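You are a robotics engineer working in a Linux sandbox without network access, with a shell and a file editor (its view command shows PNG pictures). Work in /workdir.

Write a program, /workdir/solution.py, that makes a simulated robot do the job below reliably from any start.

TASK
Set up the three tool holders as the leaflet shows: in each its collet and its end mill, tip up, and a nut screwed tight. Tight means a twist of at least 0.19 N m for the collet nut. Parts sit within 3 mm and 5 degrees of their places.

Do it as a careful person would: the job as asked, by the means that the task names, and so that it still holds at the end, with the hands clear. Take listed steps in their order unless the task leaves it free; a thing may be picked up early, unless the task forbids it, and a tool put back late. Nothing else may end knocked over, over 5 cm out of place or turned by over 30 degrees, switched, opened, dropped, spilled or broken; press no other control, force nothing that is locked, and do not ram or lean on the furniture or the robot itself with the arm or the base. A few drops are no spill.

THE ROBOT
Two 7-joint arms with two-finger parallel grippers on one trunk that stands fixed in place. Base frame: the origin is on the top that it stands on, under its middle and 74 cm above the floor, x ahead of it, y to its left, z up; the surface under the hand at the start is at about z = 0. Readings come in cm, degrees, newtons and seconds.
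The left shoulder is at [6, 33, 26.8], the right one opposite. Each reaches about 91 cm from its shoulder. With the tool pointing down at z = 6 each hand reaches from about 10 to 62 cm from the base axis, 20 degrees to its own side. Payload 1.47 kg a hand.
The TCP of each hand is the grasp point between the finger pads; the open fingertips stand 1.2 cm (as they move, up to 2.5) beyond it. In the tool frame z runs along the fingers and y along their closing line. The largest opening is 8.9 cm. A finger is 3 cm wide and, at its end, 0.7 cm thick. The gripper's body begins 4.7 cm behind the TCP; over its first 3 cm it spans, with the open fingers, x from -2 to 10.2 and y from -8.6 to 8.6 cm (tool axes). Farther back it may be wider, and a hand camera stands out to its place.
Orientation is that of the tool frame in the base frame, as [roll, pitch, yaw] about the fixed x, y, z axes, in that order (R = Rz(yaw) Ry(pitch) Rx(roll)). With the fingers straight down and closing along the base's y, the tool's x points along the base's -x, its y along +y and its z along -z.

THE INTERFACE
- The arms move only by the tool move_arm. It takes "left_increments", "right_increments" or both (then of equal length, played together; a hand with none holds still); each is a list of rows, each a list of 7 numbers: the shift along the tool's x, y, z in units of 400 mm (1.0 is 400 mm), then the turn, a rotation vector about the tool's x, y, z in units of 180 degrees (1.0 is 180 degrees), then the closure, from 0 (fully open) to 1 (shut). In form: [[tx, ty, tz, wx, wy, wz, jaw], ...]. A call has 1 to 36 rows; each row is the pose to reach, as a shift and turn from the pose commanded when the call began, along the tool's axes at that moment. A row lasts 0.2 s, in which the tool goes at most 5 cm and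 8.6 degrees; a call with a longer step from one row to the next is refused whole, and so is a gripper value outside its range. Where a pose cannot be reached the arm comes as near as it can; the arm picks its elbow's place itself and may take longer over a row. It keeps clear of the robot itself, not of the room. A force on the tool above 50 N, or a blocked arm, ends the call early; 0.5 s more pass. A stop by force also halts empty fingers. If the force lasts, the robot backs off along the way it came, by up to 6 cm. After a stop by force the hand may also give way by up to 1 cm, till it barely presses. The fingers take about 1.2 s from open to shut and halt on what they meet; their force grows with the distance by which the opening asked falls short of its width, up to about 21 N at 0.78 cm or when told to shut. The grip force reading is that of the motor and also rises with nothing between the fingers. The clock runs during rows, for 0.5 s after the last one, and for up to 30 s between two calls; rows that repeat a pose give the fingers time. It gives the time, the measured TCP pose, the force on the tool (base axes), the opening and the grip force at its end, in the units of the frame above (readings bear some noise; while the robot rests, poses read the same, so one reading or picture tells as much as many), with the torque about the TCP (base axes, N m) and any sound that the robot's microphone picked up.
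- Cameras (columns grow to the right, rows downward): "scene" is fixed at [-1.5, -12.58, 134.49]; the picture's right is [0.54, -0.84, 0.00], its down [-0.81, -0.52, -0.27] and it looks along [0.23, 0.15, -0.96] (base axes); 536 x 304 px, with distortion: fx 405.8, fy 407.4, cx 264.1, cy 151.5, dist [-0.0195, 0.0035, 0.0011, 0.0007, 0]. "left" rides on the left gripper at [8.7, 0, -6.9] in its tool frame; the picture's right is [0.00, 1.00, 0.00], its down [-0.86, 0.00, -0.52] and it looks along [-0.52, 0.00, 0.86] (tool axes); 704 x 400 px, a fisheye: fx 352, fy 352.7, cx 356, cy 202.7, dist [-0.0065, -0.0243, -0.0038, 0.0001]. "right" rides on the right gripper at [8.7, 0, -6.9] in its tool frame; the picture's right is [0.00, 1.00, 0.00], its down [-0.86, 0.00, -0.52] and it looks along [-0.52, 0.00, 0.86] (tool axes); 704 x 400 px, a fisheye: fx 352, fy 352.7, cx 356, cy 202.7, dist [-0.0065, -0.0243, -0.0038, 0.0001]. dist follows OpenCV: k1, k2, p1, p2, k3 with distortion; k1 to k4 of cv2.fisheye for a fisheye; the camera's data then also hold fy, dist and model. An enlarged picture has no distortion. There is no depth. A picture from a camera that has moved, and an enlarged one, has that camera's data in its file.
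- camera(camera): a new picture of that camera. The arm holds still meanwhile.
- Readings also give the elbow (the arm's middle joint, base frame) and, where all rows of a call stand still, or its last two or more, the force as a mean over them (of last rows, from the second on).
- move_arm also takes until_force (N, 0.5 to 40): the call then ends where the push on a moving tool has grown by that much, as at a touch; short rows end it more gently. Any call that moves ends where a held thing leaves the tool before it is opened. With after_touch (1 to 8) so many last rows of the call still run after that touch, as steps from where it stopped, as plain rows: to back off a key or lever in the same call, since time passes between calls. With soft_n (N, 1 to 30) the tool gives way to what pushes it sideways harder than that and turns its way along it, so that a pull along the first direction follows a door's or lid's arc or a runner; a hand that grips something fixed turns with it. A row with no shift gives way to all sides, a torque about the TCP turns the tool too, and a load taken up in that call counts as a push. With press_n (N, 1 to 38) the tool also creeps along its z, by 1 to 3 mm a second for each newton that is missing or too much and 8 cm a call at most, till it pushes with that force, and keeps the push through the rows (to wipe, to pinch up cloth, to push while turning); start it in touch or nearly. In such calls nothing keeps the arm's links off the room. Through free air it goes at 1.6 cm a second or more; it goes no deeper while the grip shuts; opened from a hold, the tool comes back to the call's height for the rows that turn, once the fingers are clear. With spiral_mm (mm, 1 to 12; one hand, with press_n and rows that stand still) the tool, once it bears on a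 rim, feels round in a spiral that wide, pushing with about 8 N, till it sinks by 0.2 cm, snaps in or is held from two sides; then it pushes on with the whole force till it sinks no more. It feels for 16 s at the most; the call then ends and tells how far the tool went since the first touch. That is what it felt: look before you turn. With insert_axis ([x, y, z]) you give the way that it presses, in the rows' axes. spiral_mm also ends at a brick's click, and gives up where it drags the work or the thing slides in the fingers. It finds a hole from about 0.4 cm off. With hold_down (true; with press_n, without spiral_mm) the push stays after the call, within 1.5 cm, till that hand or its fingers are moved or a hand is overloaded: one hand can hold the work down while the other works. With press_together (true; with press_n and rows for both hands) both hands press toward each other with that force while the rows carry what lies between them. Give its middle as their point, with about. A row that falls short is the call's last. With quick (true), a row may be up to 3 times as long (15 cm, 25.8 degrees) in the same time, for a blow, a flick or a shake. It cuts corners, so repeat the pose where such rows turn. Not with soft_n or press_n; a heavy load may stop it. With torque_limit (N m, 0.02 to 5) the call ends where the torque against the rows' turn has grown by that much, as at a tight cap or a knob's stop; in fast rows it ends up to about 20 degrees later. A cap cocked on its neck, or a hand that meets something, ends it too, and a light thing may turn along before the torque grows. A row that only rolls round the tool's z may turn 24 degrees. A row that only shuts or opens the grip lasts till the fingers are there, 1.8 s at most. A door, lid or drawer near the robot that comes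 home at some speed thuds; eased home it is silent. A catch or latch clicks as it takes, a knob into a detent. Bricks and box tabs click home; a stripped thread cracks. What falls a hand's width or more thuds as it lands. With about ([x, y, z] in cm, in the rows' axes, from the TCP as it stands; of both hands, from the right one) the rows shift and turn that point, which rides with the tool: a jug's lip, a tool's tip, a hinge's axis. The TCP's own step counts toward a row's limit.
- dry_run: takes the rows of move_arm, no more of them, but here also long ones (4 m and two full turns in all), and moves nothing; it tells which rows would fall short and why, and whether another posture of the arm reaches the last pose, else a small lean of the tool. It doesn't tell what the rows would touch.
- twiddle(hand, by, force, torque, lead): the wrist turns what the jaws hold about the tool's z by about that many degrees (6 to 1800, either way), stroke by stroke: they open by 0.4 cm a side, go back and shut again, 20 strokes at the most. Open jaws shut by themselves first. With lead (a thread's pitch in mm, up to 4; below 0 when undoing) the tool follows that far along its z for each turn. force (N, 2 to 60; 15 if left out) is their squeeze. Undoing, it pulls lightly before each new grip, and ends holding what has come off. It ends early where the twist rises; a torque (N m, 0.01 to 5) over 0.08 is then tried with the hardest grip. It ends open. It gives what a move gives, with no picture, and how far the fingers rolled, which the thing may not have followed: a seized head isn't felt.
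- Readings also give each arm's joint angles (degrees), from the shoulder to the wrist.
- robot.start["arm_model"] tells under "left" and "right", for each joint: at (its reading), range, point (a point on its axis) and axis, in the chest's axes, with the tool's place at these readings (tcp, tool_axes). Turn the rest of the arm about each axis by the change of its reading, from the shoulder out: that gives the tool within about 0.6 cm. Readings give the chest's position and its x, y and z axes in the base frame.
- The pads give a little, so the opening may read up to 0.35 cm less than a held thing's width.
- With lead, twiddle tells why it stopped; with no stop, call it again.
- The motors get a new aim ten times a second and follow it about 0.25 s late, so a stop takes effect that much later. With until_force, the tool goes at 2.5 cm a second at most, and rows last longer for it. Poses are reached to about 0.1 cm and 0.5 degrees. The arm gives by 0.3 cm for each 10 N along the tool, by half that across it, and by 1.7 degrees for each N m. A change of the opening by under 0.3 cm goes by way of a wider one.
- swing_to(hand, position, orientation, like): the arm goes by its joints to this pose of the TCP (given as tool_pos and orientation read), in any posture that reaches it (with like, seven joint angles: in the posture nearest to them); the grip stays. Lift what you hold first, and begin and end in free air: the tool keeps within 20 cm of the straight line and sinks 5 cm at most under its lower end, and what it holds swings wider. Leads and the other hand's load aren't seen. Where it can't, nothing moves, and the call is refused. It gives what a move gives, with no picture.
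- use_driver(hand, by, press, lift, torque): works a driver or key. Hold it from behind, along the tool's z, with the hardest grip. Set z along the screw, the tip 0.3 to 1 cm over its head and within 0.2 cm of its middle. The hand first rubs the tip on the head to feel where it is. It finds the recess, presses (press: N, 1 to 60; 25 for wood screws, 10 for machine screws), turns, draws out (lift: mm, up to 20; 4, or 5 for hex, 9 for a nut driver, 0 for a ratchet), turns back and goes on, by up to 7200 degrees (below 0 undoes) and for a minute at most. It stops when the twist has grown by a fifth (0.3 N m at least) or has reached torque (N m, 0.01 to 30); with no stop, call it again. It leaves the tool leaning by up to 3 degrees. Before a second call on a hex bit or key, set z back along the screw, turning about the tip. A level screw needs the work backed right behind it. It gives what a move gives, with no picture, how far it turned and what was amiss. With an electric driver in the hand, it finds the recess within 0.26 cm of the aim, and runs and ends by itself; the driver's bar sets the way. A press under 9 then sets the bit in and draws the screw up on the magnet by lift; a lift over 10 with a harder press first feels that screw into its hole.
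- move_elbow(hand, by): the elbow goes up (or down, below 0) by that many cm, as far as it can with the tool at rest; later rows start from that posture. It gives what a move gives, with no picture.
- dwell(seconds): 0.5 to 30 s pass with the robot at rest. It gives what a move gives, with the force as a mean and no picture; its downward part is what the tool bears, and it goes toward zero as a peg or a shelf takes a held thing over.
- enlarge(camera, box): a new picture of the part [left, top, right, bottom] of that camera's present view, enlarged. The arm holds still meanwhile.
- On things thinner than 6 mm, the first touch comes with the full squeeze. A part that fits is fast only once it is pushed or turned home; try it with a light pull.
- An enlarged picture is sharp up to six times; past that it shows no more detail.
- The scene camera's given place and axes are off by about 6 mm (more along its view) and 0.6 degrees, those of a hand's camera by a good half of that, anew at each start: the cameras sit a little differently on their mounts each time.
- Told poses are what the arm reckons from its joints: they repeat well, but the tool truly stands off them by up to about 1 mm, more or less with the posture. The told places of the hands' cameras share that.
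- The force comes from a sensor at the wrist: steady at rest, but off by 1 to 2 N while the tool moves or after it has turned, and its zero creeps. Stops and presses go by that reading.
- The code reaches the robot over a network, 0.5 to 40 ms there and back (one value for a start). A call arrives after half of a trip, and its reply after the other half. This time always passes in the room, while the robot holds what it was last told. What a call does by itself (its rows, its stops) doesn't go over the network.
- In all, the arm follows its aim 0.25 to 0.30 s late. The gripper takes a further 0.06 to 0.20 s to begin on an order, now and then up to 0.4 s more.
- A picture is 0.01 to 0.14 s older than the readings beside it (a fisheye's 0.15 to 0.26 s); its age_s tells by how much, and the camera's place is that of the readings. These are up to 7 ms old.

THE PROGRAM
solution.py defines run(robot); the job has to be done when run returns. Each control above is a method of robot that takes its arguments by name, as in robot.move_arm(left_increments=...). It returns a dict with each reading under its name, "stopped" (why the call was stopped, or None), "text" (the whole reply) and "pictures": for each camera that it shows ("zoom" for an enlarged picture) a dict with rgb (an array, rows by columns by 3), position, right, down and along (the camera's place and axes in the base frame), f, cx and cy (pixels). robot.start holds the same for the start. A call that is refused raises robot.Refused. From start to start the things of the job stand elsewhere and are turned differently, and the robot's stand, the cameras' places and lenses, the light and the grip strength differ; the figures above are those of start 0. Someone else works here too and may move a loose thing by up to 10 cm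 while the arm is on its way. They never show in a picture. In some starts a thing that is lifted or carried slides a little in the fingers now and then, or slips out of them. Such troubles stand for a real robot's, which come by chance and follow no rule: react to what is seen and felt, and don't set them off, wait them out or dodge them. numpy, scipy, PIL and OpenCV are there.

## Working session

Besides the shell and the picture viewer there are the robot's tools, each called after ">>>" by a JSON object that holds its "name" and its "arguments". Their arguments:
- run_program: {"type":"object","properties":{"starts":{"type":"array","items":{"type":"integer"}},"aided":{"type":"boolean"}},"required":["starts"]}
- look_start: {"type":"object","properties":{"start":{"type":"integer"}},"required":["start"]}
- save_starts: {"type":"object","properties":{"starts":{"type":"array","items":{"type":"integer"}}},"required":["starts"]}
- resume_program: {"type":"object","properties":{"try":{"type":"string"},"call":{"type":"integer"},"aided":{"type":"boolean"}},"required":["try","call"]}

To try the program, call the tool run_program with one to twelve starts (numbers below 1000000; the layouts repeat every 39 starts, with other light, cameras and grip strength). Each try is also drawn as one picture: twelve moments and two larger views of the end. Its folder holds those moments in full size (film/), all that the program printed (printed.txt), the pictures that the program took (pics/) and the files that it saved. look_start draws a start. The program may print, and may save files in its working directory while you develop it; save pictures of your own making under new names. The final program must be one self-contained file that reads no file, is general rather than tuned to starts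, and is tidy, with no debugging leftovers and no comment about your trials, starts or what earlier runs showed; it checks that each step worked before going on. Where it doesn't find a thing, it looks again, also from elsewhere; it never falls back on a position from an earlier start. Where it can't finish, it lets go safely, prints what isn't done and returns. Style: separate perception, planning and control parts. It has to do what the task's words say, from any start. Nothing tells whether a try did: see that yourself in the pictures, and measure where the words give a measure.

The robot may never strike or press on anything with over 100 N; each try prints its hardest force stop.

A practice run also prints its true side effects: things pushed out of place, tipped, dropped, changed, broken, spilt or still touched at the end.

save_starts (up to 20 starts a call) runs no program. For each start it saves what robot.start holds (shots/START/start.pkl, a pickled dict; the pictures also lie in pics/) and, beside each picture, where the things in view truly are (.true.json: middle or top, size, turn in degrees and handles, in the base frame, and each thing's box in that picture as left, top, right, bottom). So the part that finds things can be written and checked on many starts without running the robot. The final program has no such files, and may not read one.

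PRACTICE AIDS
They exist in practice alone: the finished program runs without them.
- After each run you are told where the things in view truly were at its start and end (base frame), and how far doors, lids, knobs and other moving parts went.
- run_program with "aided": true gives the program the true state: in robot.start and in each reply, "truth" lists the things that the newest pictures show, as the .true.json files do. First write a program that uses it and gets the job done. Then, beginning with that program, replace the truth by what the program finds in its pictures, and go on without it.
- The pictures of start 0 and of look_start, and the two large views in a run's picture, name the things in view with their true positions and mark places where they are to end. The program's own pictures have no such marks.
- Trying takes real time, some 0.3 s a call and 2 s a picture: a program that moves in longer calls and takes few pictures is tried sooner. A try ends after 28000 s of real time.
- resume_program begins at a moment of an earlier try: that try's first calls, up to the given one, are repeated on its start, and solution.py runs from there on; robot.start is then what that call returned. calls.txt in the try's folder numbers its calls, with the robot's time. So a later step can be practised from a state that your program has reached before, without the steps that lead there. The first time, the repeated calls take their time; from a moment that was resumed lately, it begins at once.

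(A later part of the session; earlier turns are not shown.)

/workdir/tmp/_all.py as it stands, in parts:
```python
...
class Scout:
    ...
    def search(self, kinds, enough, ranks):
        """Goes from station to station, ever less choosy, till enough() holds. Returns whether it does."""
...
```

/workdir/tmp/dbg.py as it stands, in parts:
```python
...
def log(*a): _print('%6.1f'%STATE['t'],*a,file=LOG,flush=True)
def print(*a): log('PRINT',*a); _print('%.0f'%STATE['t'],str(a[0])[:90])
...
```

```bash
cd /workdir && cat > tmp/seg.py <<'EOF'
import sys,re
d,a,b=sys.argv[1],float(sys.argv[2]),float(sys.argv[3]); pat=sys.argv[4] if len(sys.argv)>4 else '.'
n=0
for l in open(f'/workdir/runs/{d}/log.txt'):
    try: t=float(l[:7])
    except: print(l.rstrip()); continue
    if a<=t<=b and re.search(pat,l):
        l=re.sub(r' q\[.*','',l); l=re.sub(r'\s+',' ',l).replace('[ ','[').replace('; the commanded pose is now the measured one','').replace(' 0.0s','').replace(' 0.1s','').replace('end mill','mill').replace('locate_','')
        l=re.sub(r'(\d+\.\d)\d(?=[ \]])(?<!m\d\.\d\d)(?<!ev\d\.\d\d)',r'\1',l) if 'held' not in l and 'fitted' not in l and 'holder' not in l else l
        print(l[:175])
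EOF
python tmp/seg.py 021_start3 480 545; echo; python tmp/seg.py 021_start5 420 600 'recog|loose|plan|PRINT|TRUTH|fitted|has_mill|move_arm'
```

```text
 481.8 DROP holder small mill from [34.72 10.81 17.43] 
 487.8 PRINT small mill: it has slipped out of the fingers 
 487.8 put_back right w0.0 
 487.8 let_go foot [34.7 10.8 17.4] F[0. 0.1 0. ] 
 489.2 review right [35. 11. 25.] v096 
 490.3 inspect small mill 
 497.2 holder v097 [34.73 10.74 7.46] moved [-0.01 -0.03 0.01] m0.90 
 497.2 has_mill v097 True -0.1 
 497.2 fitted v097 small mill [0. 0. 2.9] t0.0 m1.00 | true small mill d=[-0.07 0.04 0.01] t0 
 497.2 RESULT ok small mill 39s 
 497.2 fit medium mill medium 
 497.2 plan v097 0.3s right medium mill [33.6 -18.8 5.3] t0.1 m0.73 | true medium mill d=[0.0 0.0 0.3] t0 gt0 fr4.7 o2.8 c0.0+0.8+0.7 
 505.2 loose v098 medium mill [33.7 -18.9 5.3] t0.1 m0.73 | true medium mill d=[0.1 -0.0 0.3] t0 
 505.2 has_mill v098 True -0.0 
 505.2 review right [34. -19. 27.] v099 
 508.3 loose v100 0.2s medium mill [33.6 -18.9 4.9] t0.0 m0.80 | true medium mill d=[0.0 -0.0 -0.0] t0 
 508.3 has_mill v100 True -0.1 
 518.0 DROP swing medium mill from [33.7 -15.4 20.2] 
 519.2 TRUTH medium mill now [33.4 -15.1 5. ] t 0 before [array([33.6, -18.9, 5. ])] 
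 519.2 move_arm right [31.42, -8.8, 27.5] F [0.4, 0.2, 0.0] w 2.6 None ['heard: thud'] 
 524.1 PRINT medium mill: it has slipped out of the fingers 
 524.1 put_back right w0.0 
 524.1 let_go foot [31.5 -8.8 20.2] F[0.3 0.2 -0.3] 
 525.5 review right [32. -9. 27.] v101 
 526.6 loose v102 0.2s medium mill [33.7 -18.8 5.3] t0.0 m0.61 | true medium mill d=[0.3 -3.7 0.3] t0 
 526.6 has_mill v102 False 0.7 
 526.6 recognise v103 0.5s medium mill [33.4 -15.1 4.9] t0.0 m0.86 | true medium mill d=[0.0 -0.0 -0.0] t0 ev1.03 spot[32.2 -16.7 2. ] 
 526.6 plan v103 0.4s right medium mill [33.4 -15.1 4.9] t0.0 m0.86 | true medium mill d=[0.0 -0.0 -0.0] t0 gt0 fr4.7 o2.8 c0.0+0.8+0.7 
 531.2 loose v104 medium mill [33.4 -15.1 4.9] t0.0 m0.85 | true medium mill d=[0.0 -0.0 -0.0] t0 
 531.2 review right [33. -15. 27.] v105 
 534.4 loose v106 medium mill [33.4 -15.1 4.9] t0.0 m0.87 | true medium mill d=[0.0 0. -0.0] t0 
 542.6 move_arm right [33.68, -14.88, 20.4] F [0.6, 0.6, 1.8] w 0.0 stopped in row 7 (right hand): the held thing left the tool [] 
 542.6 PRINT medium mill: it has slipped out of the fingers 
 542.6 put_back right w0.0 
 542.6 let_go foot [33.7 -14.8 13.2] F[0.6 0.6 1.8] 
 544.8 review right [34. -15. 22.] v107 

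 424.7 PRINT small mill: it has slipped out of the fingers 
 427.0 loose v091 small mill [26.9 -16.3 4.5] t0.0 m0.56 | true medium mill d=[-6.9 3.1 -0.4] t0 
 427.0 has_mill v091 True 0.3 
 427.0 plan v091 0.3s right small mill [26.9 -16.3 4.5] t0.0 m0.56 | true medium mill d=[-6.9 3.1 -0.4] t0 gt0 fr4.7 o2.4 c0.0+1.0+0.7 
 430.8 loose v092 small mill [26.9 -16.3 4.5] t0.0 m0.61 | true medium mill d=[-6.9 3.1 -0.4] t0 
 430.8 has_mill v092 False 0.8 
 430.8 PRINT small mill: it is not seen where it was 
 431.8 loose v094 0.2s small mill [26.9 -16.3 4.5] t0.0 m0.62 | true medium mill d=[-6.9 3.1 -0.4] t0 
 431.8 has_mill v094 False 0.7 
 436.5 has_mill v095 True -0.0 
 436.5 fitted v095 small mill [0. 0. 2.9] t0.0 m1.00 | true small mill d=[0.03 0.08 -0.04] t0 
 436.5 plan v095 0.4s right medium mill [33.9 -19.3 4.9] t0.0 m0.71 | true medium mill d=[0.0 0.1 -0.0] t0 gt0 fr4.7 o2.8 c0.0+0.8+0.7 
 442.4 loose v096 medium mill [34.1 -19.3 5.3] t0.0 m0.74 | true medium mill d=[0.2 0.1 0.3] t0 
 442.4 has_mill v096 True -0.1 
 445.5 loose v098 medium mill [34.0 -19.4 4.9] t0.0 m0.79 | true medium mill d=[0.1 0.0 -0.0] t0 
 445.5 has_mill v098 True -0.0 
 456.2 TRUTH medium mill now [36.5 -20.4 1.4] t 90 before [array([33.9, -19.5, 5. ])] 
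 456.2 move_arm right [28.1, -8.13, 27.5] F [0.2, -0.1, 0.0] w 2.6 None ['heard: thud'] 
 460.8 PRINT medium mill: it has slipped out of the fingers 
 463.3 loose v100 medium mill [33.9 -19.4 4.9] t0.0 m0.55 | true medium mill d=[-2.5 0.9 3.5] t90 
 463.3 has_mill v100 False 0.8 
 463.3 recognise v101 2.4s medium mill [36.6 -20.2 1.4 ] t90.0 m0.48 | true medium mill d=[0.1 0.1 -0. ] t90 ev0.97 spot[36.7 -20.2 2. ] 
 463.3 plan v101 0.5s left medium mill [36.6 -20.2 1.4 ] t90.0 m0.48 | true medium mill d=[0.1 0.1 -0. ] t90 gt-90 fr3.4 o2.0 c5.3+2.2+2.5 
 476.9 loose v102 medium mill [36.5 -20.3 1.4 ] t90.0 m0.65 | true medium mill d=[0.0 0.0 0. ] t90 
 479.9 loose v104 medium mill [36.5 -20.3 1.4 ] t90.0 m0.67 | true medium mill d=[0.0 0.0 -0. ] t90 
 483.1 move_arm left [36.99, -21.11, 5.2] F [0.0, 0.3, 1.0] w 2.0 stopped in row 7 (left hand): the force on the tool changed by as much as was asked; the commanded pose now l
 483.1 PRINT medium mill: the hand does not get down to it: stopped in row 7 (left hand): the force on the tool changed by as much as was asked; the commanded pose now lies on
 486.9 plan v105 5.6s right medium mill [36.5 -20.3 1.4 ] t90.0 m0.67 | true medium mill d=[0.0 0.0 -0. ] t90 ->[32.3 -35. 0.6 ] t90 gt-90 fr3.4 o2.0 c1.1+2.1+1.7 
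 503.8 loose v106 medium mill [36.5 -20.2 1.4 ] t90.0 m0.67 | true medium mill d=[0.0 0.1 0. ] t90 
 506.9 loose v108 medium mill [36.5 -20.2 1.4 ] t90.0 m0.63 | true medium mill d=[0.0 0.1 0. ] t90 
 509.8 move_arm right [37.09, -20.99, 5.3] F [-0.4, -0.2, 1.0] w 2.0 stopped in row 7 (right hand): the force on the tool changed by as much as was asked; the commanded pose n
 509.8 PRINT medium mill: the hand does not get down to it: stopped in row 7 (right hand): the force on the tool changed by as much as was asked; the commanded pose now lies o
 513.6 plan v109 6.3s right medium mill [36.5 -20.2 1.4 ] t90.0 m0.63 | true medium mill d=[0.0 0.1 0. ] t90 ->[33.5 -32.0 0.6 ] t90 gt90 fr3.4 o2.0 c1.1+2.4+2.1 
 526.3 loose v110 medium mill [36.5 -20.2 1.4 ] t90.0 m0.58 | true medium mill d=[0.0 0.1 0. ] t90 
 529.4 loose v112 medium mill [36.4 -20.3 1.4 ] t90.0 m0.45 | true medium mill d=[-0.0 0.0 0. ] t90 
 552.3 move_arm right [37.07, -35.65, 2.5] F [0.2, 0.0, 0.7] w 1.2 stopped in row 12 (right hand): the force on the tool changed by as much as was asked; the commanded pose no
 553.9 TRUTH medium mill now [36.6 -35. 0.6] t 90 before [array([33.9, -19.5, 5. ]), array([36.5, -20.4, 1.4])] 
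 556.0 plan v114 2.1s right medium mill [36.4 -35.0 0.6 ] t90.2 m0.42 | true medium mill d=[-0.1 -0.0 0. ] t90 gt-60 fr4.7 o2.8 c3.7+1.9+1.8 
 569.5 loose v115 0.2s medium mill [36.6 -34.9 0.6 ] t90.0 m0.68 | true medium mill d=[0.0 0.0 -0. ] t90 
 571.3 loose v117 medium mill [36.6 -34.9 0.6 ] t90.0 m0.65 | true medium mill d=[0. 0.0 -0. ] t90 
 595.2 move_arm right [18.11, 6.8, 17.5] F [-0.7, 0.3, 1.0] w 1.2 stopped in row 18 (right hand): the force on the tool changed by as much as was asked; the commanded pose now
 598.3 has_mill v122 False 0.4 
 598.3 fitted v122 medium mill none | true medium collet d=[0.1 0.05 0.97] t0 
 598.3 PRINT medium mill: it is not seen to sit properly in the holder 
```

```bash
cd /workdir && ls && wc -l src/*.py && cat build.sh && cat src/a_geo.py src/b_dims.py src/c_fit.py
```

```text
build.sh
pics
runs
shots
solution.py
src
start0
tmp
   127 src/a_geo.py
   199 src/b_dims.py
   177 src/c_fit.py
   246 src/d_parts.py
   208 src/e_scene.py
   214 src/f_arm.py
   285 src/g_plan.py
   137 src/h_hand.py
   220 src/i_crew.py
   295 src/j_job.py
  2108 total
cd /workdir; cat src/*.py tmp/dbg.py "$@" > solution.py; (cd /tmp && python -c "import sys; sys.path.insert(0,'/workdir'); import solution"); date
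import itertools
import math
from contextlib import suppress
from dataclasses import dataclass, field, replace
from functools import cached_property

import cv2
import numpy as np
from scipy.optimize import least_squares
from scipy.spatial.transform import Rotation

# ======================================================================================
# Geometry (centimetres; base frame unless a name says otherwise)
# ======================================================================================

UP = np.array([0.0, 0.0, 1.0])


def unit(v):
    v = np.asarray(v, float)
    return v / np.maximum(np.linalg.norm(v, axis=-1, keepdims=True), 1e-12)


def turn(rotation_vector):
    return Rotation.from_rotvec(rotation_vector).as_matrix()


def rotation(axes):
    """The true rotation nearest to axes (columns) that were read with some rounding."""
    return Rotation.from_matrix(axes).as_matrix()


def pointing_down(yaw, pitch=0.0):
    """A tool's rotation. At yaw 0 its camera is on the robot's side; a pitch below 0 raises the camera."""
    return turn(UP * math.radians(yaw)) @ turn([0, -math.radians(pitch), 0]) @ np.diag([-1.0, 1.0, -1.0])


def heading(degrees):
    """The level unit vector with this bearing."""
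    return np.array([math.cos(math.radians(degrees)), math.sin(math.radians(degrees)), 0.0])


def bearing(v):
    return math.degrees(math.atan2(v[1], v[0]))


def angle_between(a, b):
    return math.degrees(math.acos(np.clip(unit(a) @ unit(b), -1.0, 1.0)))


def is_among(point, others):
    return any(np.linalg.norm(point - other) < 2.0 for other in others)


def circle(radius, z, count):
    angles = np.arange(count) * 2 * math.pi / count
    return np.stack([radius * np.cos(angles), radius * np.sin(angles), np.full(count, float(z))], 1)


def level_shifts(reach, step):
    """Level shifts on a grid, out to this distance."""
    ticks = np.arange(-round(reach / step), round(reach / step) + 1) * step
    return np.array([(x, y, 0.0) for x in ticks for y in ticks if math.hypot(x, y) <= reach + step / 2])


@dataclass(frozen=True)
class Pose:
    """A rigid frame. A round part has its origin in the middle of its foot, z along its axis."""
    p: np.ndarray
    R: np.ndarray = field(default_factory=lambda: np.eye(3))

    @staticmethod
    def along(origin, axis):
        """The frame with this z whose y is level."""
        aside = unit(np.cross(UP, axis)) if math.hypot(axis[0], axis[1]) > 1e-6 else np.array([0.0, 1.0, 0.0])
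        return Pose(np.asarray(origin, float), np.stack([np.cross(aside, unit(axis)), aside, unit(axis)], 1))

    @staticmethod
    def level(origin, yaw):
        return Pose(np.asarray(origin, float), turn(UP * math.radians(yaw)))

    @property
    def yaw(self):
        return bearing(self.R[:, 0])

    @property
    def axis(self):
        return self.R[:, 2]

    @property
    def tilt(self):
        return angle_between(self.axis, UP)

    def __mul__(self, other):
        return Pose(self.p + self.R @ other.p, self.R @ other.R)

    def inverse(self):
        return Pose(-self.R.T @ self.p, self.R.T)

    def apply(self, points):
        return np.asarray(points, float) @ self.R.T + self.p

    def at(self, height):
        """The point that far along the frame's z."""
        return self.p + height * self.axis

    def shifted(self, by):
        return Pose(self.p + by, self.R)

    def nudged(self, change):
        """Shifted by change[:3] and turned by change[3:], both in the frame's own axes."""
        return self * Pose(np.asarray(change[:3], float), turn(change[3:6]))

    def change_to(self, other):
        """The change for which nudged gives the other pose."""
        step = self.inverse() * other
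        return np.r_[step.p, Rotation.from_matrix(step.R).as_rotvec()]


def carried(pose, old, new):
    """Where the pose ends up if it rides along with a round part that goes from old to new without spinning."""
    swing = Rotation.align_vectors([new.axis], [old.axis])[0].as_matrix()
    return Pose(new.p + swing @ (pose.p - old.p), swing @ pose.R)


def stacked(poses):
    return np.array([pose.p for pose in poses]), np.array([pose.R for pose in poses])


class Box:
    """A box between two corners of its own frame."""

    def __init__(self, low, high):
        self.low, self.high = np.array(low, float), np.array(high, float)

    def hides(self, points, eye):
        """Which points (in the box's frame) it hides from the eye."""
        with np.errstate(divide="ignore", invalid="ignore"):
            a, b = (self.low - eye) / (points - eye), (self.high - eye) / (points - eye)
        enter, leave = np.minimum(a, b).max(-1), np.maximum(a, b).min(-1)
        return (enter < leave) & (enter < 1.0) & (leave > 0.0)


class Shape:
    """A body of revolution: its section as (radius, height) corners, and the edges that show."""

    def __init__(self, section, rings, sides):
        self.section, self.rings, self.sides = np.array(section, float), rings, sides
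        self.radius, self.height = self.section.max(0)
        cells = np.zeros((int(self.height * 50) + 9, int(self.radius * 50) + 9), np.uint8)
        cv2.fillPoly(cells, [np.round(self.section * 50 + 4).astype(np.int32)], 1)
        cells[:, :4] = cells[:, 4:5]
        self._solid = cv2.erode(cells, np.ones((3, 3), np.uint8)) > 0

    def span(self, axis):
        """How far the body reaches down and up from its origin when its axis points that way."""
        aside, along = self.section[:, 0] * math.hypot(axis[0], axis[1]), self.section[:, 1] * axis[2]
        return (along - aside).min(), (along + aside).max()

    def hides(self, points, eye):
        """Which points (in the shape's frame) the body hides from the eye."""
        rays = unit(eye - points)
        reach = math.hypot(2 * self.radius, self.height)
        start = np.maximum((([0, 0, self.height / 2] - points) * rays).sum(1) - reach / 2, 0.0)
        steps = start[:, None] + np.linspace(0.04, 1.0, 40) ** 2 * reach + 0.02
        probe = points[:, None] + rays[:, None] * steps[..., None]
        row = np.clip(np.round(probe[..., 2] * 50 + 4), 0, self._solid.shape[0] - 1)
        column = np.clip(np.round(np.hypot(probe[..., 0], probe[..., 1]) * 50 + 4), 0, self._solid.shape[1] - 1)
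        return self._solid[row.astype(int), column.astype(int)].any(1)

    def edges(self, eye, spacing):
        """Points and tangents (in the shape's frame) of the edges seen from the eye."""
        points, tangents = [], []
        for r, z in self.rings:
            points.append(circle(r, z, max(16, int(2 * math.pi * r / spacing))))
            tangents.append(np.cross(UP, points[-1]) / r)
        distance, facing = math.hypot(eye[0], eye[1]), math.atan2(eye[1], eye[0])
        for (r0, z0), (r1, z1) in self.sides:
            cosine = (r0 + (r1 - r0) / (z1 - z0) * (eye[2] - z0)) / max(distance, 1e-6)
            if abs(cosine) < 0.97:
                count = max(2, int(abs(z1 - z0) / spacing))
                for phi in (facing + math.acos(cosine), facing - math.acos(cosine)):
                    a, b = (np.array([r * math.cos(phi), r * math.sin(phi), z]) for r, z in ((r0, z0), (r1, z1)))
                    points.append(a + (b - a) * ((np.arange(count) + 0.5) / count)[:, None])
                    tangents.append(np.tile(unit(b - a), (count, 1)))
        points, tangents = np.concatenate(points), np.concatenate(tangents)
        seen = ~self.hides(points, eye)
        return points[seen], tangents[seen]


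@dataclass(frozen=True)
class Solid:
    """An upright obstacle: a box with rounded corners, from the bench up to its top."""
    centre: np.ndarray
    top: float
    half: tuple = (0.0, 0.0)
    radius: float = 0.0
    yaw: float = 0.0

    def outside(self, points):
        """Level distance from the footprint; below 0 inside it."""
        dx = np.abs((points - self.centre) @ heading(self.yaw)) - self.half[0]
        dy = np.abs((points - self.centre) @ heading(self.yaw + 90)) - self.half[1]
        return np.hypot(np.maximum(dx, 0), np.maximum(dy, 0)) + np.minimum(np.maximum(dx, dy), 0) - self.radius

    def distance(self, points):
        level, above = self.outside(points), points[..., 2] - self.top
        return np.hypot(np.maximum(level, 0), np.maximum(above, 0)) + np.minimum(np.maximum(level, above), 0)


@dataclass(frozen=True)
class Backdrop:
    """Whatever stands along the back of the bench: it begins at x = front(y) and leans back as it rises."""
    y: tuple = (-80.0, 80.0)
    front: tuple = (44.0, 44.0)
    lean: float = 0.45
    top: float = 27.0

    def distance(self, points):
        ahead = np.interp(points[..., 1], self.y, self.front) + self.lean * points[..., 2] - points[..., 0]
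        return np.maximum(ahead / math.hypot(1, self.lean), points[..., 2] - self.top)


# ======================================================================================
# What is known beforehand: the make of the hand and of the things of the job
# ======================================================================================

CAMERA_MOUNT = Pose(np.array([8.666, 0.0, -6.885]), rotation([[0, -0.856, -0.517], [1, 0, 0], [0, -0.517, 0.856]]))
FULL_OPENING = 8.88


def fingertip(width):
    """How far the fingertips stand beyond the TCP; they ride on a 5.5 cm parallel linkage."""
    return math.sqrt(5.5 ** 2 - (width / 2 - 0.893) ** 2) - 3.0


def finger_boxes(width):
    """Pads, their backs and the knuckles, in the tool frame."""
    tip, boxes = fingertip(width) + 0.06, []
    for half, inner, outer, back, front in ((1.66, -0.06, 0.76, 4.1, 0.0), (0.96, 0.7, 1.4, 4.3, 0.7),
                                            (1.56, 0.45, 2.15, 5.7, 4.0)):
        for side in (-1, 1):
            y = sorted([side * (width / 2 + inner), side * (width / 2 + outer)])
            boxes.append(Box([-half, y[0], tip - back], [half, y[1], tip - front]))
    return boxes


@dataclass(frozen=True, eq=False)
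class Kind:
    """A sort of part. Heights are along its axis from its foot; seat and mouth are above the block's top."""
    sort: str
    size: str
    shape: Shape
    barrel: tuple   # the straight stretch that the fingers can hold
    seat: float     # where its foot ends up
    mouth: float    # where its foot enters the holder's stack

    @property
    def name(self):
        return f"{self.size} {self.sort}".strip()


def collet_shape(bore):
    return Shape(
        [(bore, 0), (1.2, 0), (1.5, 0.7), (1.5, 3.5), (1.2, 4.1), (bore + 0.1, 4.1), (bore, 4.0)],
        rings=[(1.2, 4.1), (bore + 0.1, 4.1), (bore, 4.0), (1.5, 3.5), (1.51, 3.4), (1.51, 3.05), (1.5, 0.7),
               (1.2, 0), (bore, 0)],
        sides=[((1.5, 0.75), (1.5, 3.0)), ((1.5, 3.5), (1.2, 4.1)), ((1.2, 0), (1.5, 0.7))])


def mill_shape(radius, length):
    return Shape([(0, 0), (radius - 0.15, 0), (radius, 0.2), (radius, length), (0, length)],
                 rings=[(radius, 0.2), (radius, FLUTES_BEGIN)], sides=[((radius, 0.3), (radius, FLUTES_BEGIN))])


def socket_shape(radius):
    """The socket for an end mill on its board."""
    outer, inner = radius + 0.48, radius + 0.11
    return Shape([(inner, 0), (outer, 0), (outer, 2.62), (inner, 2.62)],
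                 rings=[(outer, 0.05), (outer, 2.62), (inner, 2.64)], sides=[((outer, 0.1), (outer, 2.5))])


def joined(a, b):
    return Shape([*a.section, a.section[0], *b.section, b.section[0]], a.rings + b.rings, a.sides + b.sides)


SIZES = ("small", "medium", "large")
MILL_SIZES = dict(small=(0.4, 7.5), medium=(0.6, 8.3), large=(0.8, 9.2))
FLUTES_BEGIN, SOCKET_HEIGHT = 4.7, 2.63
COLLETS = {size: Kind("collet", size, collet_shape(radius + 0.015), (0.7, 3.5), 2.9, 5.9)
           for size, (radius, _) in MILL_SIZES.items()}
MILLS = {size: Kind("end mill", size, mill_shape(radius, length), (0.2, length - 0.4), 2.9, 7.0)
         for size, (radius, length) in MILL_SIZES.items()}
SOCKETS = {size: socket_shape(radius) for size, (radius, _) in MILL_SIZES.items()}
FULL_SOCKETS = {size: joined(SOCKETS[size], MILLS[size].shape) for size in SIZES}
NUT = Kind("nut", "", Shape(
    [(2.05, 0), (2.45, 0), (2.49, 0.05), (2.49, 1.65), (2.14, 2.26), (1.226, 2.26), (1.55, 1.7), (2.05, 1.7)],
    rings=[(1.226, 2.26), (2.14, 2.26), (2.45, 0.02), (2.05, 0)],
    sides=[((2.49, 0.1), (2.49, 1.6)), ((2.48, 1.66), (2.14, 2.26))]), (0.05, 1.65), 4.75, 5.9)
NUT_ON_THREAD, THREAD_PITCH_MM = 5.37, 1.5
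HOLDER = Shape(
    [(0, 0), (3.0, 0), (3.15, 0.3), (3.15, 1.7), (3.05, 1.8), (2.1, 1.8), (2.1, 3.75), (1.96, 3.8), (1.96, 5.79),
     (1.853, 5.9), (1.625, 5.9), (1.52, 5.79), (1.52, 2.7), (0, 2.7)],
    rings=[(3.708, 0.02), (3.24, 0.02), (3.15, 1.7), (3.05, 1.8), (1.853, 5.9), (1.625, 5.9), (1.52, 5.78)],
    sides=[((1.96, 4.0), (1.96, 5.7))])


def steps(size):
    """What goes into the holder of this size, in the leaflet's order."""
    return [COLLETS[size], MILLS[size], NUT]


BLOCK_TOP, BLOCK_HALF = 7.4, (13.0, 9.0)
BLOCK = Box([-13.0, -9.0, -BLOCK_TOP], [13.0, 9.0, -0.1])
HOLDER_SITES = np.array([[8.4, -4.3, 0], [-8.4, -4.3, 0], [0, 4.95, 0]])
CLAMP_SCREWS_OUT = 1.1   # they stand out of the block's -y side
BOARD_TOP, BOARD_HALF = 0.8, (11.0, 8.0)
BOARD_LABEL = np.array([[-10.9, -5.2, 0], [-9.5, -5.2, 0], [-9.5, 5.2, 0], [-10.9, 5.2, 0]])
SOCKET_SITES = dict(small=(-6.6, 3.0, 0), medium=(0.4, 0.0, 0), large=(7.4, -3.0, 0))
PEGS = [((x, -4.2, 0), radius, 1.8) for x, radius in ((-6.6, 0.4), (0.4, 0.6), (7.4, 0.8))] \
    + [((x, 4.2, 0), 1.95, 1.5) for x in (-6.6, 0.4, 7.4)]   # place, radius, top

# Tints are log(red / green) and log(blue / green).
WOOD, TEAL, BLUE, OTHER, UNSEEN = range(5)
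SURFACE_TINTS = np.array([[0.28, -0.39], [-0.37, 0.04], [-0.23, 0.24]])
SIZE_TINTS = dict(small=(0.22, -0.6), medium=(0.17, 0.26), large=(0.02, -0.02))


# ======================================================================================
# Perception: fitting round parts to the edges in enlarged pictures
# ======================================================================================

class Lens:
    """A fisheye, or the plain lens of an enlarged picture."""

    def __init__(self, picture):
        self.f = np.array([picture["f"], picture.get("fy", picture["f"])], float)
        self.centre = np.array([picture["cx"], picture["cy"]], float)
        self.size = np.array(np.shape(picture["rgb"])[1::-1])
        self.bend = np.r_[picture["dist"][::-1], 1.0] if picture.get("model") == "fisheye" else None

    def pixels(self, local):
        if self.bend is None:
            return self.centre + self.f * local[..., :2] / np.maximum(local[..., 2:], 1e-3)
        aside = np.linalg.norm(local[..., :2], axis=-1, keepdims=True) + 1e-9
        angle = np.minimum(np.arctan2(aside, local[..., 2:]), 1.45)
        return self.centre + self.f * local[..., :2] / aside * angle * np.polyval(self.bend, angle ** 2)

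    def covers(self, pixels, border):
        return ((pixels > border) & (pixels < self.size - border)).all(-1)


class View:
    """A picture of a hand's camera, with the camera's frame as told and as calibrated."""

    def __init__(self, picture, mount_error=np.zeros(6), jaw_width=None):
        self.rgb = np.asarray(picture["rgb"], np.float32)
        self.lens = Lens(picture)
        axes = np.stack([picture["right"], picture["down"], picture["along"]], 1)
        self.told = Pose(np.array(picture["position"], float), rotation(axes))
        self.camera = self.told.nudged(mount_error)
        self.tool = self.told * CAMERA_MOUNT.inverse()
        self.jaw_width = jaw_width
        self.smooth = cv2.GaussianBlur(self.rgb, (0, 0), 0.8)
        self._directions = {}

    def project(self, points, camera=None):
        return self.lens.pixels((camera or self.camera).inverse().apply(points))

    def scale(self, point):
        """Pixels for each centimetre at that point."""
        return self.lens.f[0] / max((point - self.camera.p) @ self.camera.axis, 1.0)

    def shows(self, points, in_front=(), border=3):
        """Which points are in the picture, behind neither the hand's fingers nor a (body, pose) in front."""
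        seen = self.lens.covers(self.project(points), border)
        for body, pose in in_front:
            seen &= ~body.hides(pose.inverse().apply(points), pose.inverse().apply(self.camera.p))
        if self.jaw_width is not None:
            to_tool = self.tool.inverse()
            local, eye = to_tool.apply(points), to_tool.apply(self.camera.p)
            for box in finger_boxes(self.jaw_width):
                seen &= ~box.hides(local, eye)
        return seen

    def colours(self, pixels, image=None):
        pixels = np.asarray(pixels, np.float32)
        flat = pixels.reshape(-1, 1, 2) if pixels.ndim < 3 else pixels
        image = self.smooth if image is None else image
        values = cv2.remap(image, flat, None, cv2.INTER_LINEAR, borderMode=cv2.BORDER_REPLICATE)
        return values.reshape(pixels.shape[:-1] + image.shape[2:])

    def tint(self, points):
        """The usual tint at these points."""
        logs = np.log(self.colours(self.project(points)) + 4)
        return np.median(logs[:, [0, 2]] - logs[:, 1:2], axis=0)

    @cached_property
    def surfaces(self):
        """What each pixel shows: WOOD, TEAL, BLUE or OTHER. The bench sets the white balance."""
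        logs = np.log(self.smooth + 4)
        tints, light = logs[..., [0, 2]] - logs[..., 1:2], logs[..., 1]
        woody = np.linalg.norm(tints - SURFACE_TINTS[WOOD], axis=-1) < 0.2
        if woody.mean() > 0.03:
            tints = tints - np.median(tints[woody], axis=0) + SURFACE_TINTS[WOOD]
        light = light - np.median(light[woody] if woody.mean() > 0.03 else light)
        depth = np.clip(tints @ SURFACE_TINTS.T / (SURFACE_TINTS ** 2).sum(1), 0.72, 1.6)
        misfit = np.linalg.norm(tints[..., None, :] - depth[..., None] * SURFACE_TINTS, axis=-1)
        labels = np.where(misfit.min(-1) < 0.09, misfit.argmin(-1), OTHER)
        labels[(labels == WOOD) & ((light < -0.62) | (light > 0.5))] = OTHER
        return labels.astype(np.uint8)

    def surfaces_at(self, points, in_front=()):
        """The surface seen toward each point, or UNSEEN."""
        pixels = np.clip(np.round(self.project(points)), 0, self.lens.size - 1).astype(int)
        flat = points.reshape(-1, 3)
        seen = self.shows(flat, in_front) & (unit(flat - self.camera.p) @ self.camera.axis > 0.48)
        return np.where(seen.reshape(points.shape[:-1]), self.surfaces[pixels[..., 1], pixels[..., 0]], UNSEEN)

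    def directions(self, blur):
        """At each pixel, cosine and sine of twice the edge normal's angle, fading where no edge is."""
        if blur not in self._directions:
            image = cv2.GaussianBlur(np.log(self.rgb + 25.0), (0, 0), max(0.9, blur / 2))
            gx, gy = (cv2.Sobel(image, -1, *order, scale=0.125) for order in ((1, 0), (0, 1)))
            xx, yy, xy = (gx * gx).sum(2), (gy * gy).sum(2), (gx * gy).sum(2)
            floor = (0.03 / max(0.9, blur / 2)) ** 2
            field_ = np.dstack([xx - yy, 2 * xy]) / (xx + yy + floor)[..., None]
            self._directions[blur] = cv2.GaussianBlur(field_, (0, 0), blur * 0.7)
        return self._directions[blur]


def edge_samples(view, camera, shape, pose, spacing, in_front=()):
    """The shape's visible edge points: in its own frame, as pixels, and their normals in the picture."""
    local, tangents = shape.edges(pose.inverse().apply(camera.p), spacing)
    points = pose.apply(local)
    seen = view.shows(points, in_front)
    local, points, tangents = local[seen], points[seen], tangents[seen] @ pose.R.T
    pixels = view.project(points, camera)
    along = unit(view.project(points + 0.01 * tangents, camera) - pixels)
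    return local, pixels, along[:, ::-1] * [1, -1]


def edge_offsets(view, pixels, normals, reach):
    """Signed distance along each normal to the likeliest edge within reach pixels; NaN where none is."""
    steps = np.arange(-math.ceil(reach) - 2, math.ceil(reach) + 3, dtype=float)
    line = pixels[:, None] + steps[:, None] * normals[:, None]
    aside = 1.5 * (normals[:, ::-1] * [1, -1])[:, None]
    profile = sum(view.colours(line + k * aside) for k in (-1, 0, 1)) / 3
    slope = np.linalg.norm(profile[:, 2:] - profile[:, :-2], axis=2) / 2
    left, middle, right = slope[:, :-2], slope[:, 1:-1], slope[:, 2:]
    contrast = middle / (profile[:, 2:-2].mean(2) + 40.0)
    peak = (middle >= left) & (middle > right) & (contrast > 0.014)
    worth = np.where(peak, np.minimum(contrast, 0.06) * np.exp(-(steps[2:-2] / reach) ** 2), 0.0)
    rows, best = np.arange(len(pixels)), worth.argmax(1)
    a, b, c = left[rows, best], middle[rows, best], right[rows, best]
    offsets = steps[2:-2][best] + 0.5 * (a - c) / np.minimum(a - 2 * b + c, -1e-6)
    return np.where(worth[rows, best] > 0, offsets, np.nan)


def on_edges(view, pixels, normals, blur):
    """For each pixel, 1 where an edge with that normal runs through it, 0 where none does, below 0 where one crosses."""
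    wanted = np.stack([normals[:, 0] ** 2 - normals[:, 1] ** 2, 2 * normals.prod(1)], 1)
    return (view.colours(pixels, view.directions(blur)) * wanted).sum(-1)


def search_shifts(views, shape, pose, shifts, blur_cm, in_front=()):
    """How well the shape lies on edges for each shift of the pose (1 is everywhere, 0 is chance)."""
    total, count = np.zeros(len(shifts)), 0
    for view in views:
        local, _, normals = edge_samples(view, view.camera, shape, pose, 0.3, in_front)
        if len(local) > 8:
            blur = float(2 ** round(math.log2(max(1.0, blur_cm * view.scale(pose.p)))))
            pixels = view.project(pose.apply(local) + shifts[:, None])
            total += np.maximum(on_edges(view, pixels, normals, blur), -0.1).sum(1)
            count += len(local)
    return total / max(count, 1)


def fit_edges(layout, leeway, reaches, in_front=()):
    """Fits numbers x (near 0, within leeway) so that each (view, camera, shape, pose) in layout(x) lies on edges."""
    leeway = np.asarray(leeway, float)
    x = np.zeros(len(leeway))
    for reach in reaches:
        now = layout(x)
        varied = [layout(x + 1e-4 * step) for step in np.eye(len(x))]
        slopes, offsets = [], []
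        for k, (view, camera, shape, pose) in enumerate(now):
            local, pixels, normals = edge_samples(view, camera, shape, pose, 0.12, in_front)
            if len(local):
                offsets.append(edge_offsets(view, pixels, normals, reach))
                moved = [view.project(other[k][3].apply(local), other[k][1]) for other in varied]
                slopes.append(np.stack([((m - pixels) * normals).sum(1) / 1e-4 for m in moved], 1))
        if not offsets:
            break
        slopes, offsets = np.concatenate(slopes), np.concatenate(offsets)
        found = np.isfinite(offsets)
        slopes, offsets, step = slopes[found], offsets[found], np.zeros(len(x))
        for softness in np.geomspace(reach, max(0.6, reach / 4), 5):
            weights = 0.1 / (1 + ((offsets - slopes @ step) / softness) ** 2) ** 2
            normal = slopes.T @ (slopes * weights[:, None]) + np.diag(leeway ** -2)
            step = np.linalg.solve(normal, slopes.T @ (weights * offsets) - x / leeway ** 2)
        x = x + step
    return x
```

```bash
cd /workdir && cat src/d_parts.py
```

```text
# ======================================================================================
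# Perception: parts and holders
# ======================================================================================

SURE_MATCH, FAIR_MATCH = 0.62, 0.42


@dataclass(frozen=True, eq=False)
class Part:
    """A part as it was seen. Match tells how well its edges fitted (1 is everywhere, 0 is chance)."""
    kind: Kind
    pose: Pose
    match: float
    in_socket: bool = False

    @property
    def shape(self):
        return FULL_SOCKETS[self.kind.size] if self.in_socket else self.kind.shape

    @property
    def middle(self):
        return self.pose.at(self.kind.shape.height / 2)


def match(views, shape, pose, in_front=()):
    return float(search_shifts(views, shape, pose, np.zeros((1, 3)), 0.0, in_front)[0])


def best_shift(views, shape, pose, shifts, blur_cm, in_front=()):
    """The best of the shifted poses, and its score."""
    scores = search_shifts(views, shape, pose, shifts, blur_cm, in_front)
    return pose.shifted(shifts[scores.argmax()]), float(scores.max())


def refine(views, shape, pose, leeway, in_front=(), reach_cm=0.12, axes=np.eye(3)):
    """The pose that fits the edges best. Leeway: cm along the three axes, then degrees about the body's x and y."""
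    def placed(x):
        turned = pose.R @ turn([x[3], x[4], 0])
        return Pose(pose.at(shape.height / 2) + axes @ x[:3] - turned[:, 2] * shape.height / 2, turned)

    reaches = np.geomspace(max(4.0, reach_cm * views[-1].scale(pose.p)), 2, 6)
    return placed(fit_edges(lambda x: [(view, view.camera, shape, placed(x)) for view in views],
                            np.r_[leeway[:3], np.radians(leeway[3:])], reaches, in_front))


def locate(views, shape, guess, reach, tilt_leeway, in_front):
    """Finds a body within reach of where it is expected. Returns its pose and its match."""
    step = max(0.06, reach / 14)
    shifts = np.concatenate([level_shifts(reach, step) + k * UP * min(reach / 3, 0.3) for k in (-1, 0, 1)])
    pose, _ = best_shift(views, shape, guess, shifts, step / 2, in_front)
    pose = refine(views, shape, pose, (0.3, 0.3, 0.3, tilt_leeway, tilt_leeway), in_front, 1.5 * step)
    return pose, match(views, shape, pose, in_front)


def locate_held(view, kind, expected):
    """Finds a part between the fingers, where it may have slid or turned. Returns it in the tool frame, and its match."""
    tool, best, best_match = view.tool, expected, -1.0
    across = 0.005 if kind.sort == "end mill" else 0.15   # an end mill is too thin to show its distance
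    for reach, tilts in ((0.2, [0]), (2.0, range(-24, 25, 4))):
        shifts = level_shifts(reach, 0.07)[:, [0, 2, 1]]
        shifts = (shifts[shifts[:, 0] == 0] if kind.sort == "end mill" else shifts) @ tool.R.T
        pivot = Pose(np.array([0, 0, fingertip(2 * kind.shape.radius) - 1.0]))
        guesses = [best_shift([view], kind.shape, tool * pivot.nudged([0, 0, 0, 0, math.radians(tilt), 0]) * pivot.inverse() * expected,
                              shifts, 0.04) for tilt in tilts]
        for pose, _ in sorted(guesses, key=lambda guess: -guess[1])[:3]:
            pose = refine([view], kind.shape, pose, (across, 0.05, 0.3, 0.5, 2.0), reach_cm=0.08, axes=tool.R)
            if match([view], kind.shape, pose) > best_match + 0.03:
                best, best_match = tool.inverse() * pose, match([view], kind.shape, pose)
        if best_match > SURE_MATCH:
            break
    return best, best_match


def settled(view, shape, pose, floor, in_front):
    """The pose fitted once more, flat on the floor, if the body seems to stand or lie so."""
    gap, lies = abs(pose.p[2] + shape.span(pose.axis)[0] - floor), abs(pose.tilt - 90) < 9
    if not (gap < 1.2 if lies else gap < 0.35 and abs(pose.axis[2]) > 0.999):
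        return pose
    axis = unit(pose.axis * ([1, 1, 0] if lies else UP))
    flat = refine([view], shape, resting(view, shape, axis, pose.at(shape.height / 2), floor),
                  (0.2, 0.2, 0.02, 5.0 if lies else 0.1, 0.1), in_front)
    return flat if match([view], shape, flat, in_front) > match([view], shape, pose, in_front) - 0.08 else pose


def locate_loose(view, part, reach, floor, in_front):
    """Finds a part again within reach of where it was."""
    pose, _ = locate([view], part.shape, part.pose, reach, 0.3 if part.in_socket else 6, in_front)
    pose = settled(view, part.shape, pose, floor, in_front)
    return replace(part, pose=pose, match=match([view], part.shape, pose, in_front))


def shines_through(view, shape, pose, behind, in_front):
    """How plainly the edges of the bodies behind show where this body would cover them: 1 as elsewhere, 0 not at all."""
    eye, covered, elsewhere = pose.inverse().apply(view.camera.p), [], []
    for body, at in behind:
        others = [other for other in [*behind, *in_front] if other[0] is not body]
        local, pixels, normals = edge_samples(view, view.camera, body, at, 0.04, others)
        if len(local):
            strength, hidden = on_edges(view, pixels, normals, 1.0), shape.hides((pose.inverse() * at).apply(local), eye)
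            covered.extend(strength[hidden])
            elsewhere.extend(strength[~hidden])
    return np.mean(covered) / max(np.mean(elsewhere), 0.2) if covered and elsewhere else 1.0


def has_mill(view, size, foot, behind):
    """Whether the end mill of this size stands at this foot pose, in front of the bodies behind."""
    return shines_through(view, MILLS[size].shape, foot, behind, []) < 0.45


def locate_fitted(view, kind, stack, in_front):
    """The part of this kind as it sits in or on a holder's stack; None if it is not there."""
    holder, half = stack[0][1], kind.shape.height / 2
    if kind.sort == "end mill":
        foot = holder.shifted(kind.seat * UP)
        return Part(kind, foot, 1.0) if has_mill(view, kind.size, foot, stack) else None
    best, best_evidence, in_front = None, 0.33, [*stack, *in_front]
    for axes, lowest, aside in (([UP], kind.seat, 0.0), (leaning(10, 8) + leaning(22, 10), kind.mouth - 0.7, 0.5),
                                (leaning(40, 12) + leaning(65, 16) + leaning(90, 18) + [-UP], kind.mouth - 1.2, 0.9)):
        shifts = (np.arange(-0.35, 0.36, 0.07 if aside else 0.035)[:, None, None] * UP + level_shifts(aside, 0.15)).reshape(-1, 3)
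        guesses = [best_shift([view], kind.shape, Pose.along(holder.at(height + half) - half * axis, axis), shifts, 0.04, in_front)
                   for axis in axes for height in np.arange(lowest, kind.mouth + 1.5, 0.7)]
        for pose, _ in sorted(guesses, key=lambda guess: -guess[1])[:6]:
            slack = 0.02 + aside / 3
            pose = refine([view], kind.shape, pose, (slack, slack, 0.2, 75 * slack, 75 * slack), in_front)
            part = Part(kind, pose, match([view], kind.shape, pose, in_front))
            evidence = part.match - 0.5 * shines_through(view, kind.shape, pose, stack, [])
            if evidence > best_evidence:
                best, best_evidence = part, evidence
        if best_evidence > 0.48:
            break
    return best


def is_seated(part, holder):
    rest = NUT_ON_THREAD if part.kind is NUT else part.kind.seat
    return part.pose.p[2] - holder.p[2] < rest + 0.22 and part.pose.tilt < 4


def holder_size(view, holder, in_front):
    """How badly the ring round a holder fits the colour of each size."""
    ring = holder.apply(circle(3.48, 0.02, 120))
    return size_misfit(view, ring[view.shows(ring, [(HOLDER, holder), *in_front])])


def calibrate(views, rough):
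    """The error of a camera's mounting and the true pose of a holder, from views of it with the hand turned."""
    seen = np.array([view.camera.inverse().apply([pose.p, pose.at(6)]) for view, pose in zip(views, rough)])
    leeway = np.array([0.3] * 3 + [0.006] * 3 + [5.0, 5.0, 0.05])
    start = np.r_[np.zeros(6), rough[0].p[:2], BLOCK_TOP]

    def misfit(x):
        placed = np.array([view.told.nudged(x[:6]).apply(points) for view, points in zip(views, seen)])
        return np.r_[(placed - [x[6:], x[6:] + 6 * UP]).ravel() / 0.02, (x - start) / leeway]

    start = least_squares(misfit, start).x
    x = start + fit_edges(lambda x: [(view, view.told.nudged((start + x)[:6]), HOLDER, Pose((start + x)[6:])) for view in views],
                          leeway, (8, 5, 3, 2, 2))
    return x[:6], Pose(x[6:])


def size_misfit(view, points):
    """How far the tint at these points is from the colour of each size."""
    tint = view.tint(points)
    return {size: float(np.linalg.norm(tint - SIZE_TINTS[size])) for size in SIZES}


def which_collet(views, pose, in_front=()):
    """Tells a collet's size by its bore and by the colour of its band."""
    worth = {size: match(views, COLLETS[size].shape, pose, in_front) for size in SIZES}
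    band = pose.apply(circle(1.52, 3.22, 90))
    for view in views:
        seen = view.shows(band, in_front) & ((unit(view.camera.p - band) * unit(band - pose.at(3.22))).sum(1) > 0.25)
        if seen.sum() > 8:
            for size, misfit in size_misfit(view, band[seen]).items():
                worth[size] -= 0.3 * misfit / len(views)
    return COLLETS[max(worth, key=worth.get)]


def leaning(degrees, count):
    return list(circle(math.sin(math.radians(degrees)), math.cos(math.radians(degrees)), count))


def resting(view, shape, axis, spot, floor):
    """The pose of a body that rests on the floor with this axis, its middle in line with the spot."""
    below, _ = shape.span(axis)
    z = floor - below + axis[2] * shape.height / 2
    middle = spot + (view.camera.p - spot) * (z - spot[2]) / (view.camera.p[2] - spot[2])
    return Pose.along(middle - axis * shape.height / 2, axis)


def outline(view, shape, pose):
    """The corners of the body's outline in the picture."""
    points = np.concatenate([circle(r, z, 24) for r, z in shape.section])
    return cv2.convexHull(view.project(pose.apply(points)).astype(np.float32))[:, 0]


def stands_out(wide, strange, shape, pose, shifts):
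    """For each shift, how much more of the outline's inside than of its surround is strange in the wide view."""
    corners = outline(wide, shape, pose)
    ring = np.r_[corners, corners[:1]]
    length = np.r_[0, np.cumsum(np.linalg.norm(np.diff(ring, axis=0), axis=1))]
    ring = np.stack([np.interp(np.linspace(0, length[-1], 28, endpoint=False), length, v) for v in ring.T], 1)
    outward = unit(np.roll(ring, -1, 0) - np.roll(ring, 1, 0))[:, ::-1] * [1, -1] * wide.scale(pose.p)
    outward *= np.sign((outward * (ring - ring.mean(0))).sum())
    middle = pose.at(shape.height / 2)
    moves = (wide.project(middle + shifts) - wide.project(middle))[:, None]
    inside, outside = (wide.colours(ring + k * outward + moves, strange).mean(1)
                       for k in (-0.4 * min(1, shape.radius), 0.5))
    return inside - outside


def share_in_sight(view, part, in_front):
    """How much of a part's edges nothing else hides."""
    points = part.pose.apply(part.shape.edges(part.pose.inverse().apply(view.camera.p), 0.3)[0])
    return view.shows(points, in_front).mean()


def recognise(wide, strange, close, spot, floor, kinds, in_front):
    """The part of one of the kinds that best explains what a wide and a close view show round the spot.

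    Also returns the evidence for it, of which 1 is ample.
    """
    shifts, best, best_evidence = level_shifts(2.4, 0.13), None, -1.0
    unlike = list({kind.size * (kind.sort != "collet") + kind.sort: kind for kind in kinds}.values())
    for axes in ([UP, -UP], leaning(15, 8), leaning(32, 10) + leaning(50, 14) + leaning(90, 24) + leaning(163, 8)):
        guesses = []
        for kind, axis in itertools.product(kinds if len(axes) == 2 else unlike, axes):
            pose = resting(close, kind.shape, axis, spot, floor)
            worth = search_shifts([close], kind.shape, pose, shifts, 0.07, in_front) \
                + 0.5 * stands_out(wide, strange, kind.shape, pose, shifts)
            guesses.append((worth.max(), kind, pose.shifted(shifts[worth.argmax()])))
        for _, kind, pose in sorted(guesses, key=lambda guess: -guess[0])[:5]:
            pose = refine([close], kind.shape, pose, (0.5, 0.5, 0.4, 12, 12), in_front, 0.25)
            kind = which_collet([close], pose, in_front) if kind.sort == "collet" else kind
            pose = refine([close], kind.shape, pose, (0.3, 0.3, 0.4, 6, 6), in_front)
            pose = settled(close, kind.shape, pose, floor, in_front)
            part = Part(kind, pose, match([close], kind.shape, pose, in_front))
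            evidence = part.match * min(1.0, share_in_sight(close, part, in_front) / 0.7) \
                + 0.5 * stands_out(wide, strange, kind.shape, pose, np.zeros((1, 3)))[0]
            if evidence > best_evidence:
                best, best_evidence = part, evidence
        if best_evidence > 1.0:
            break
    return best, best_evidence
```

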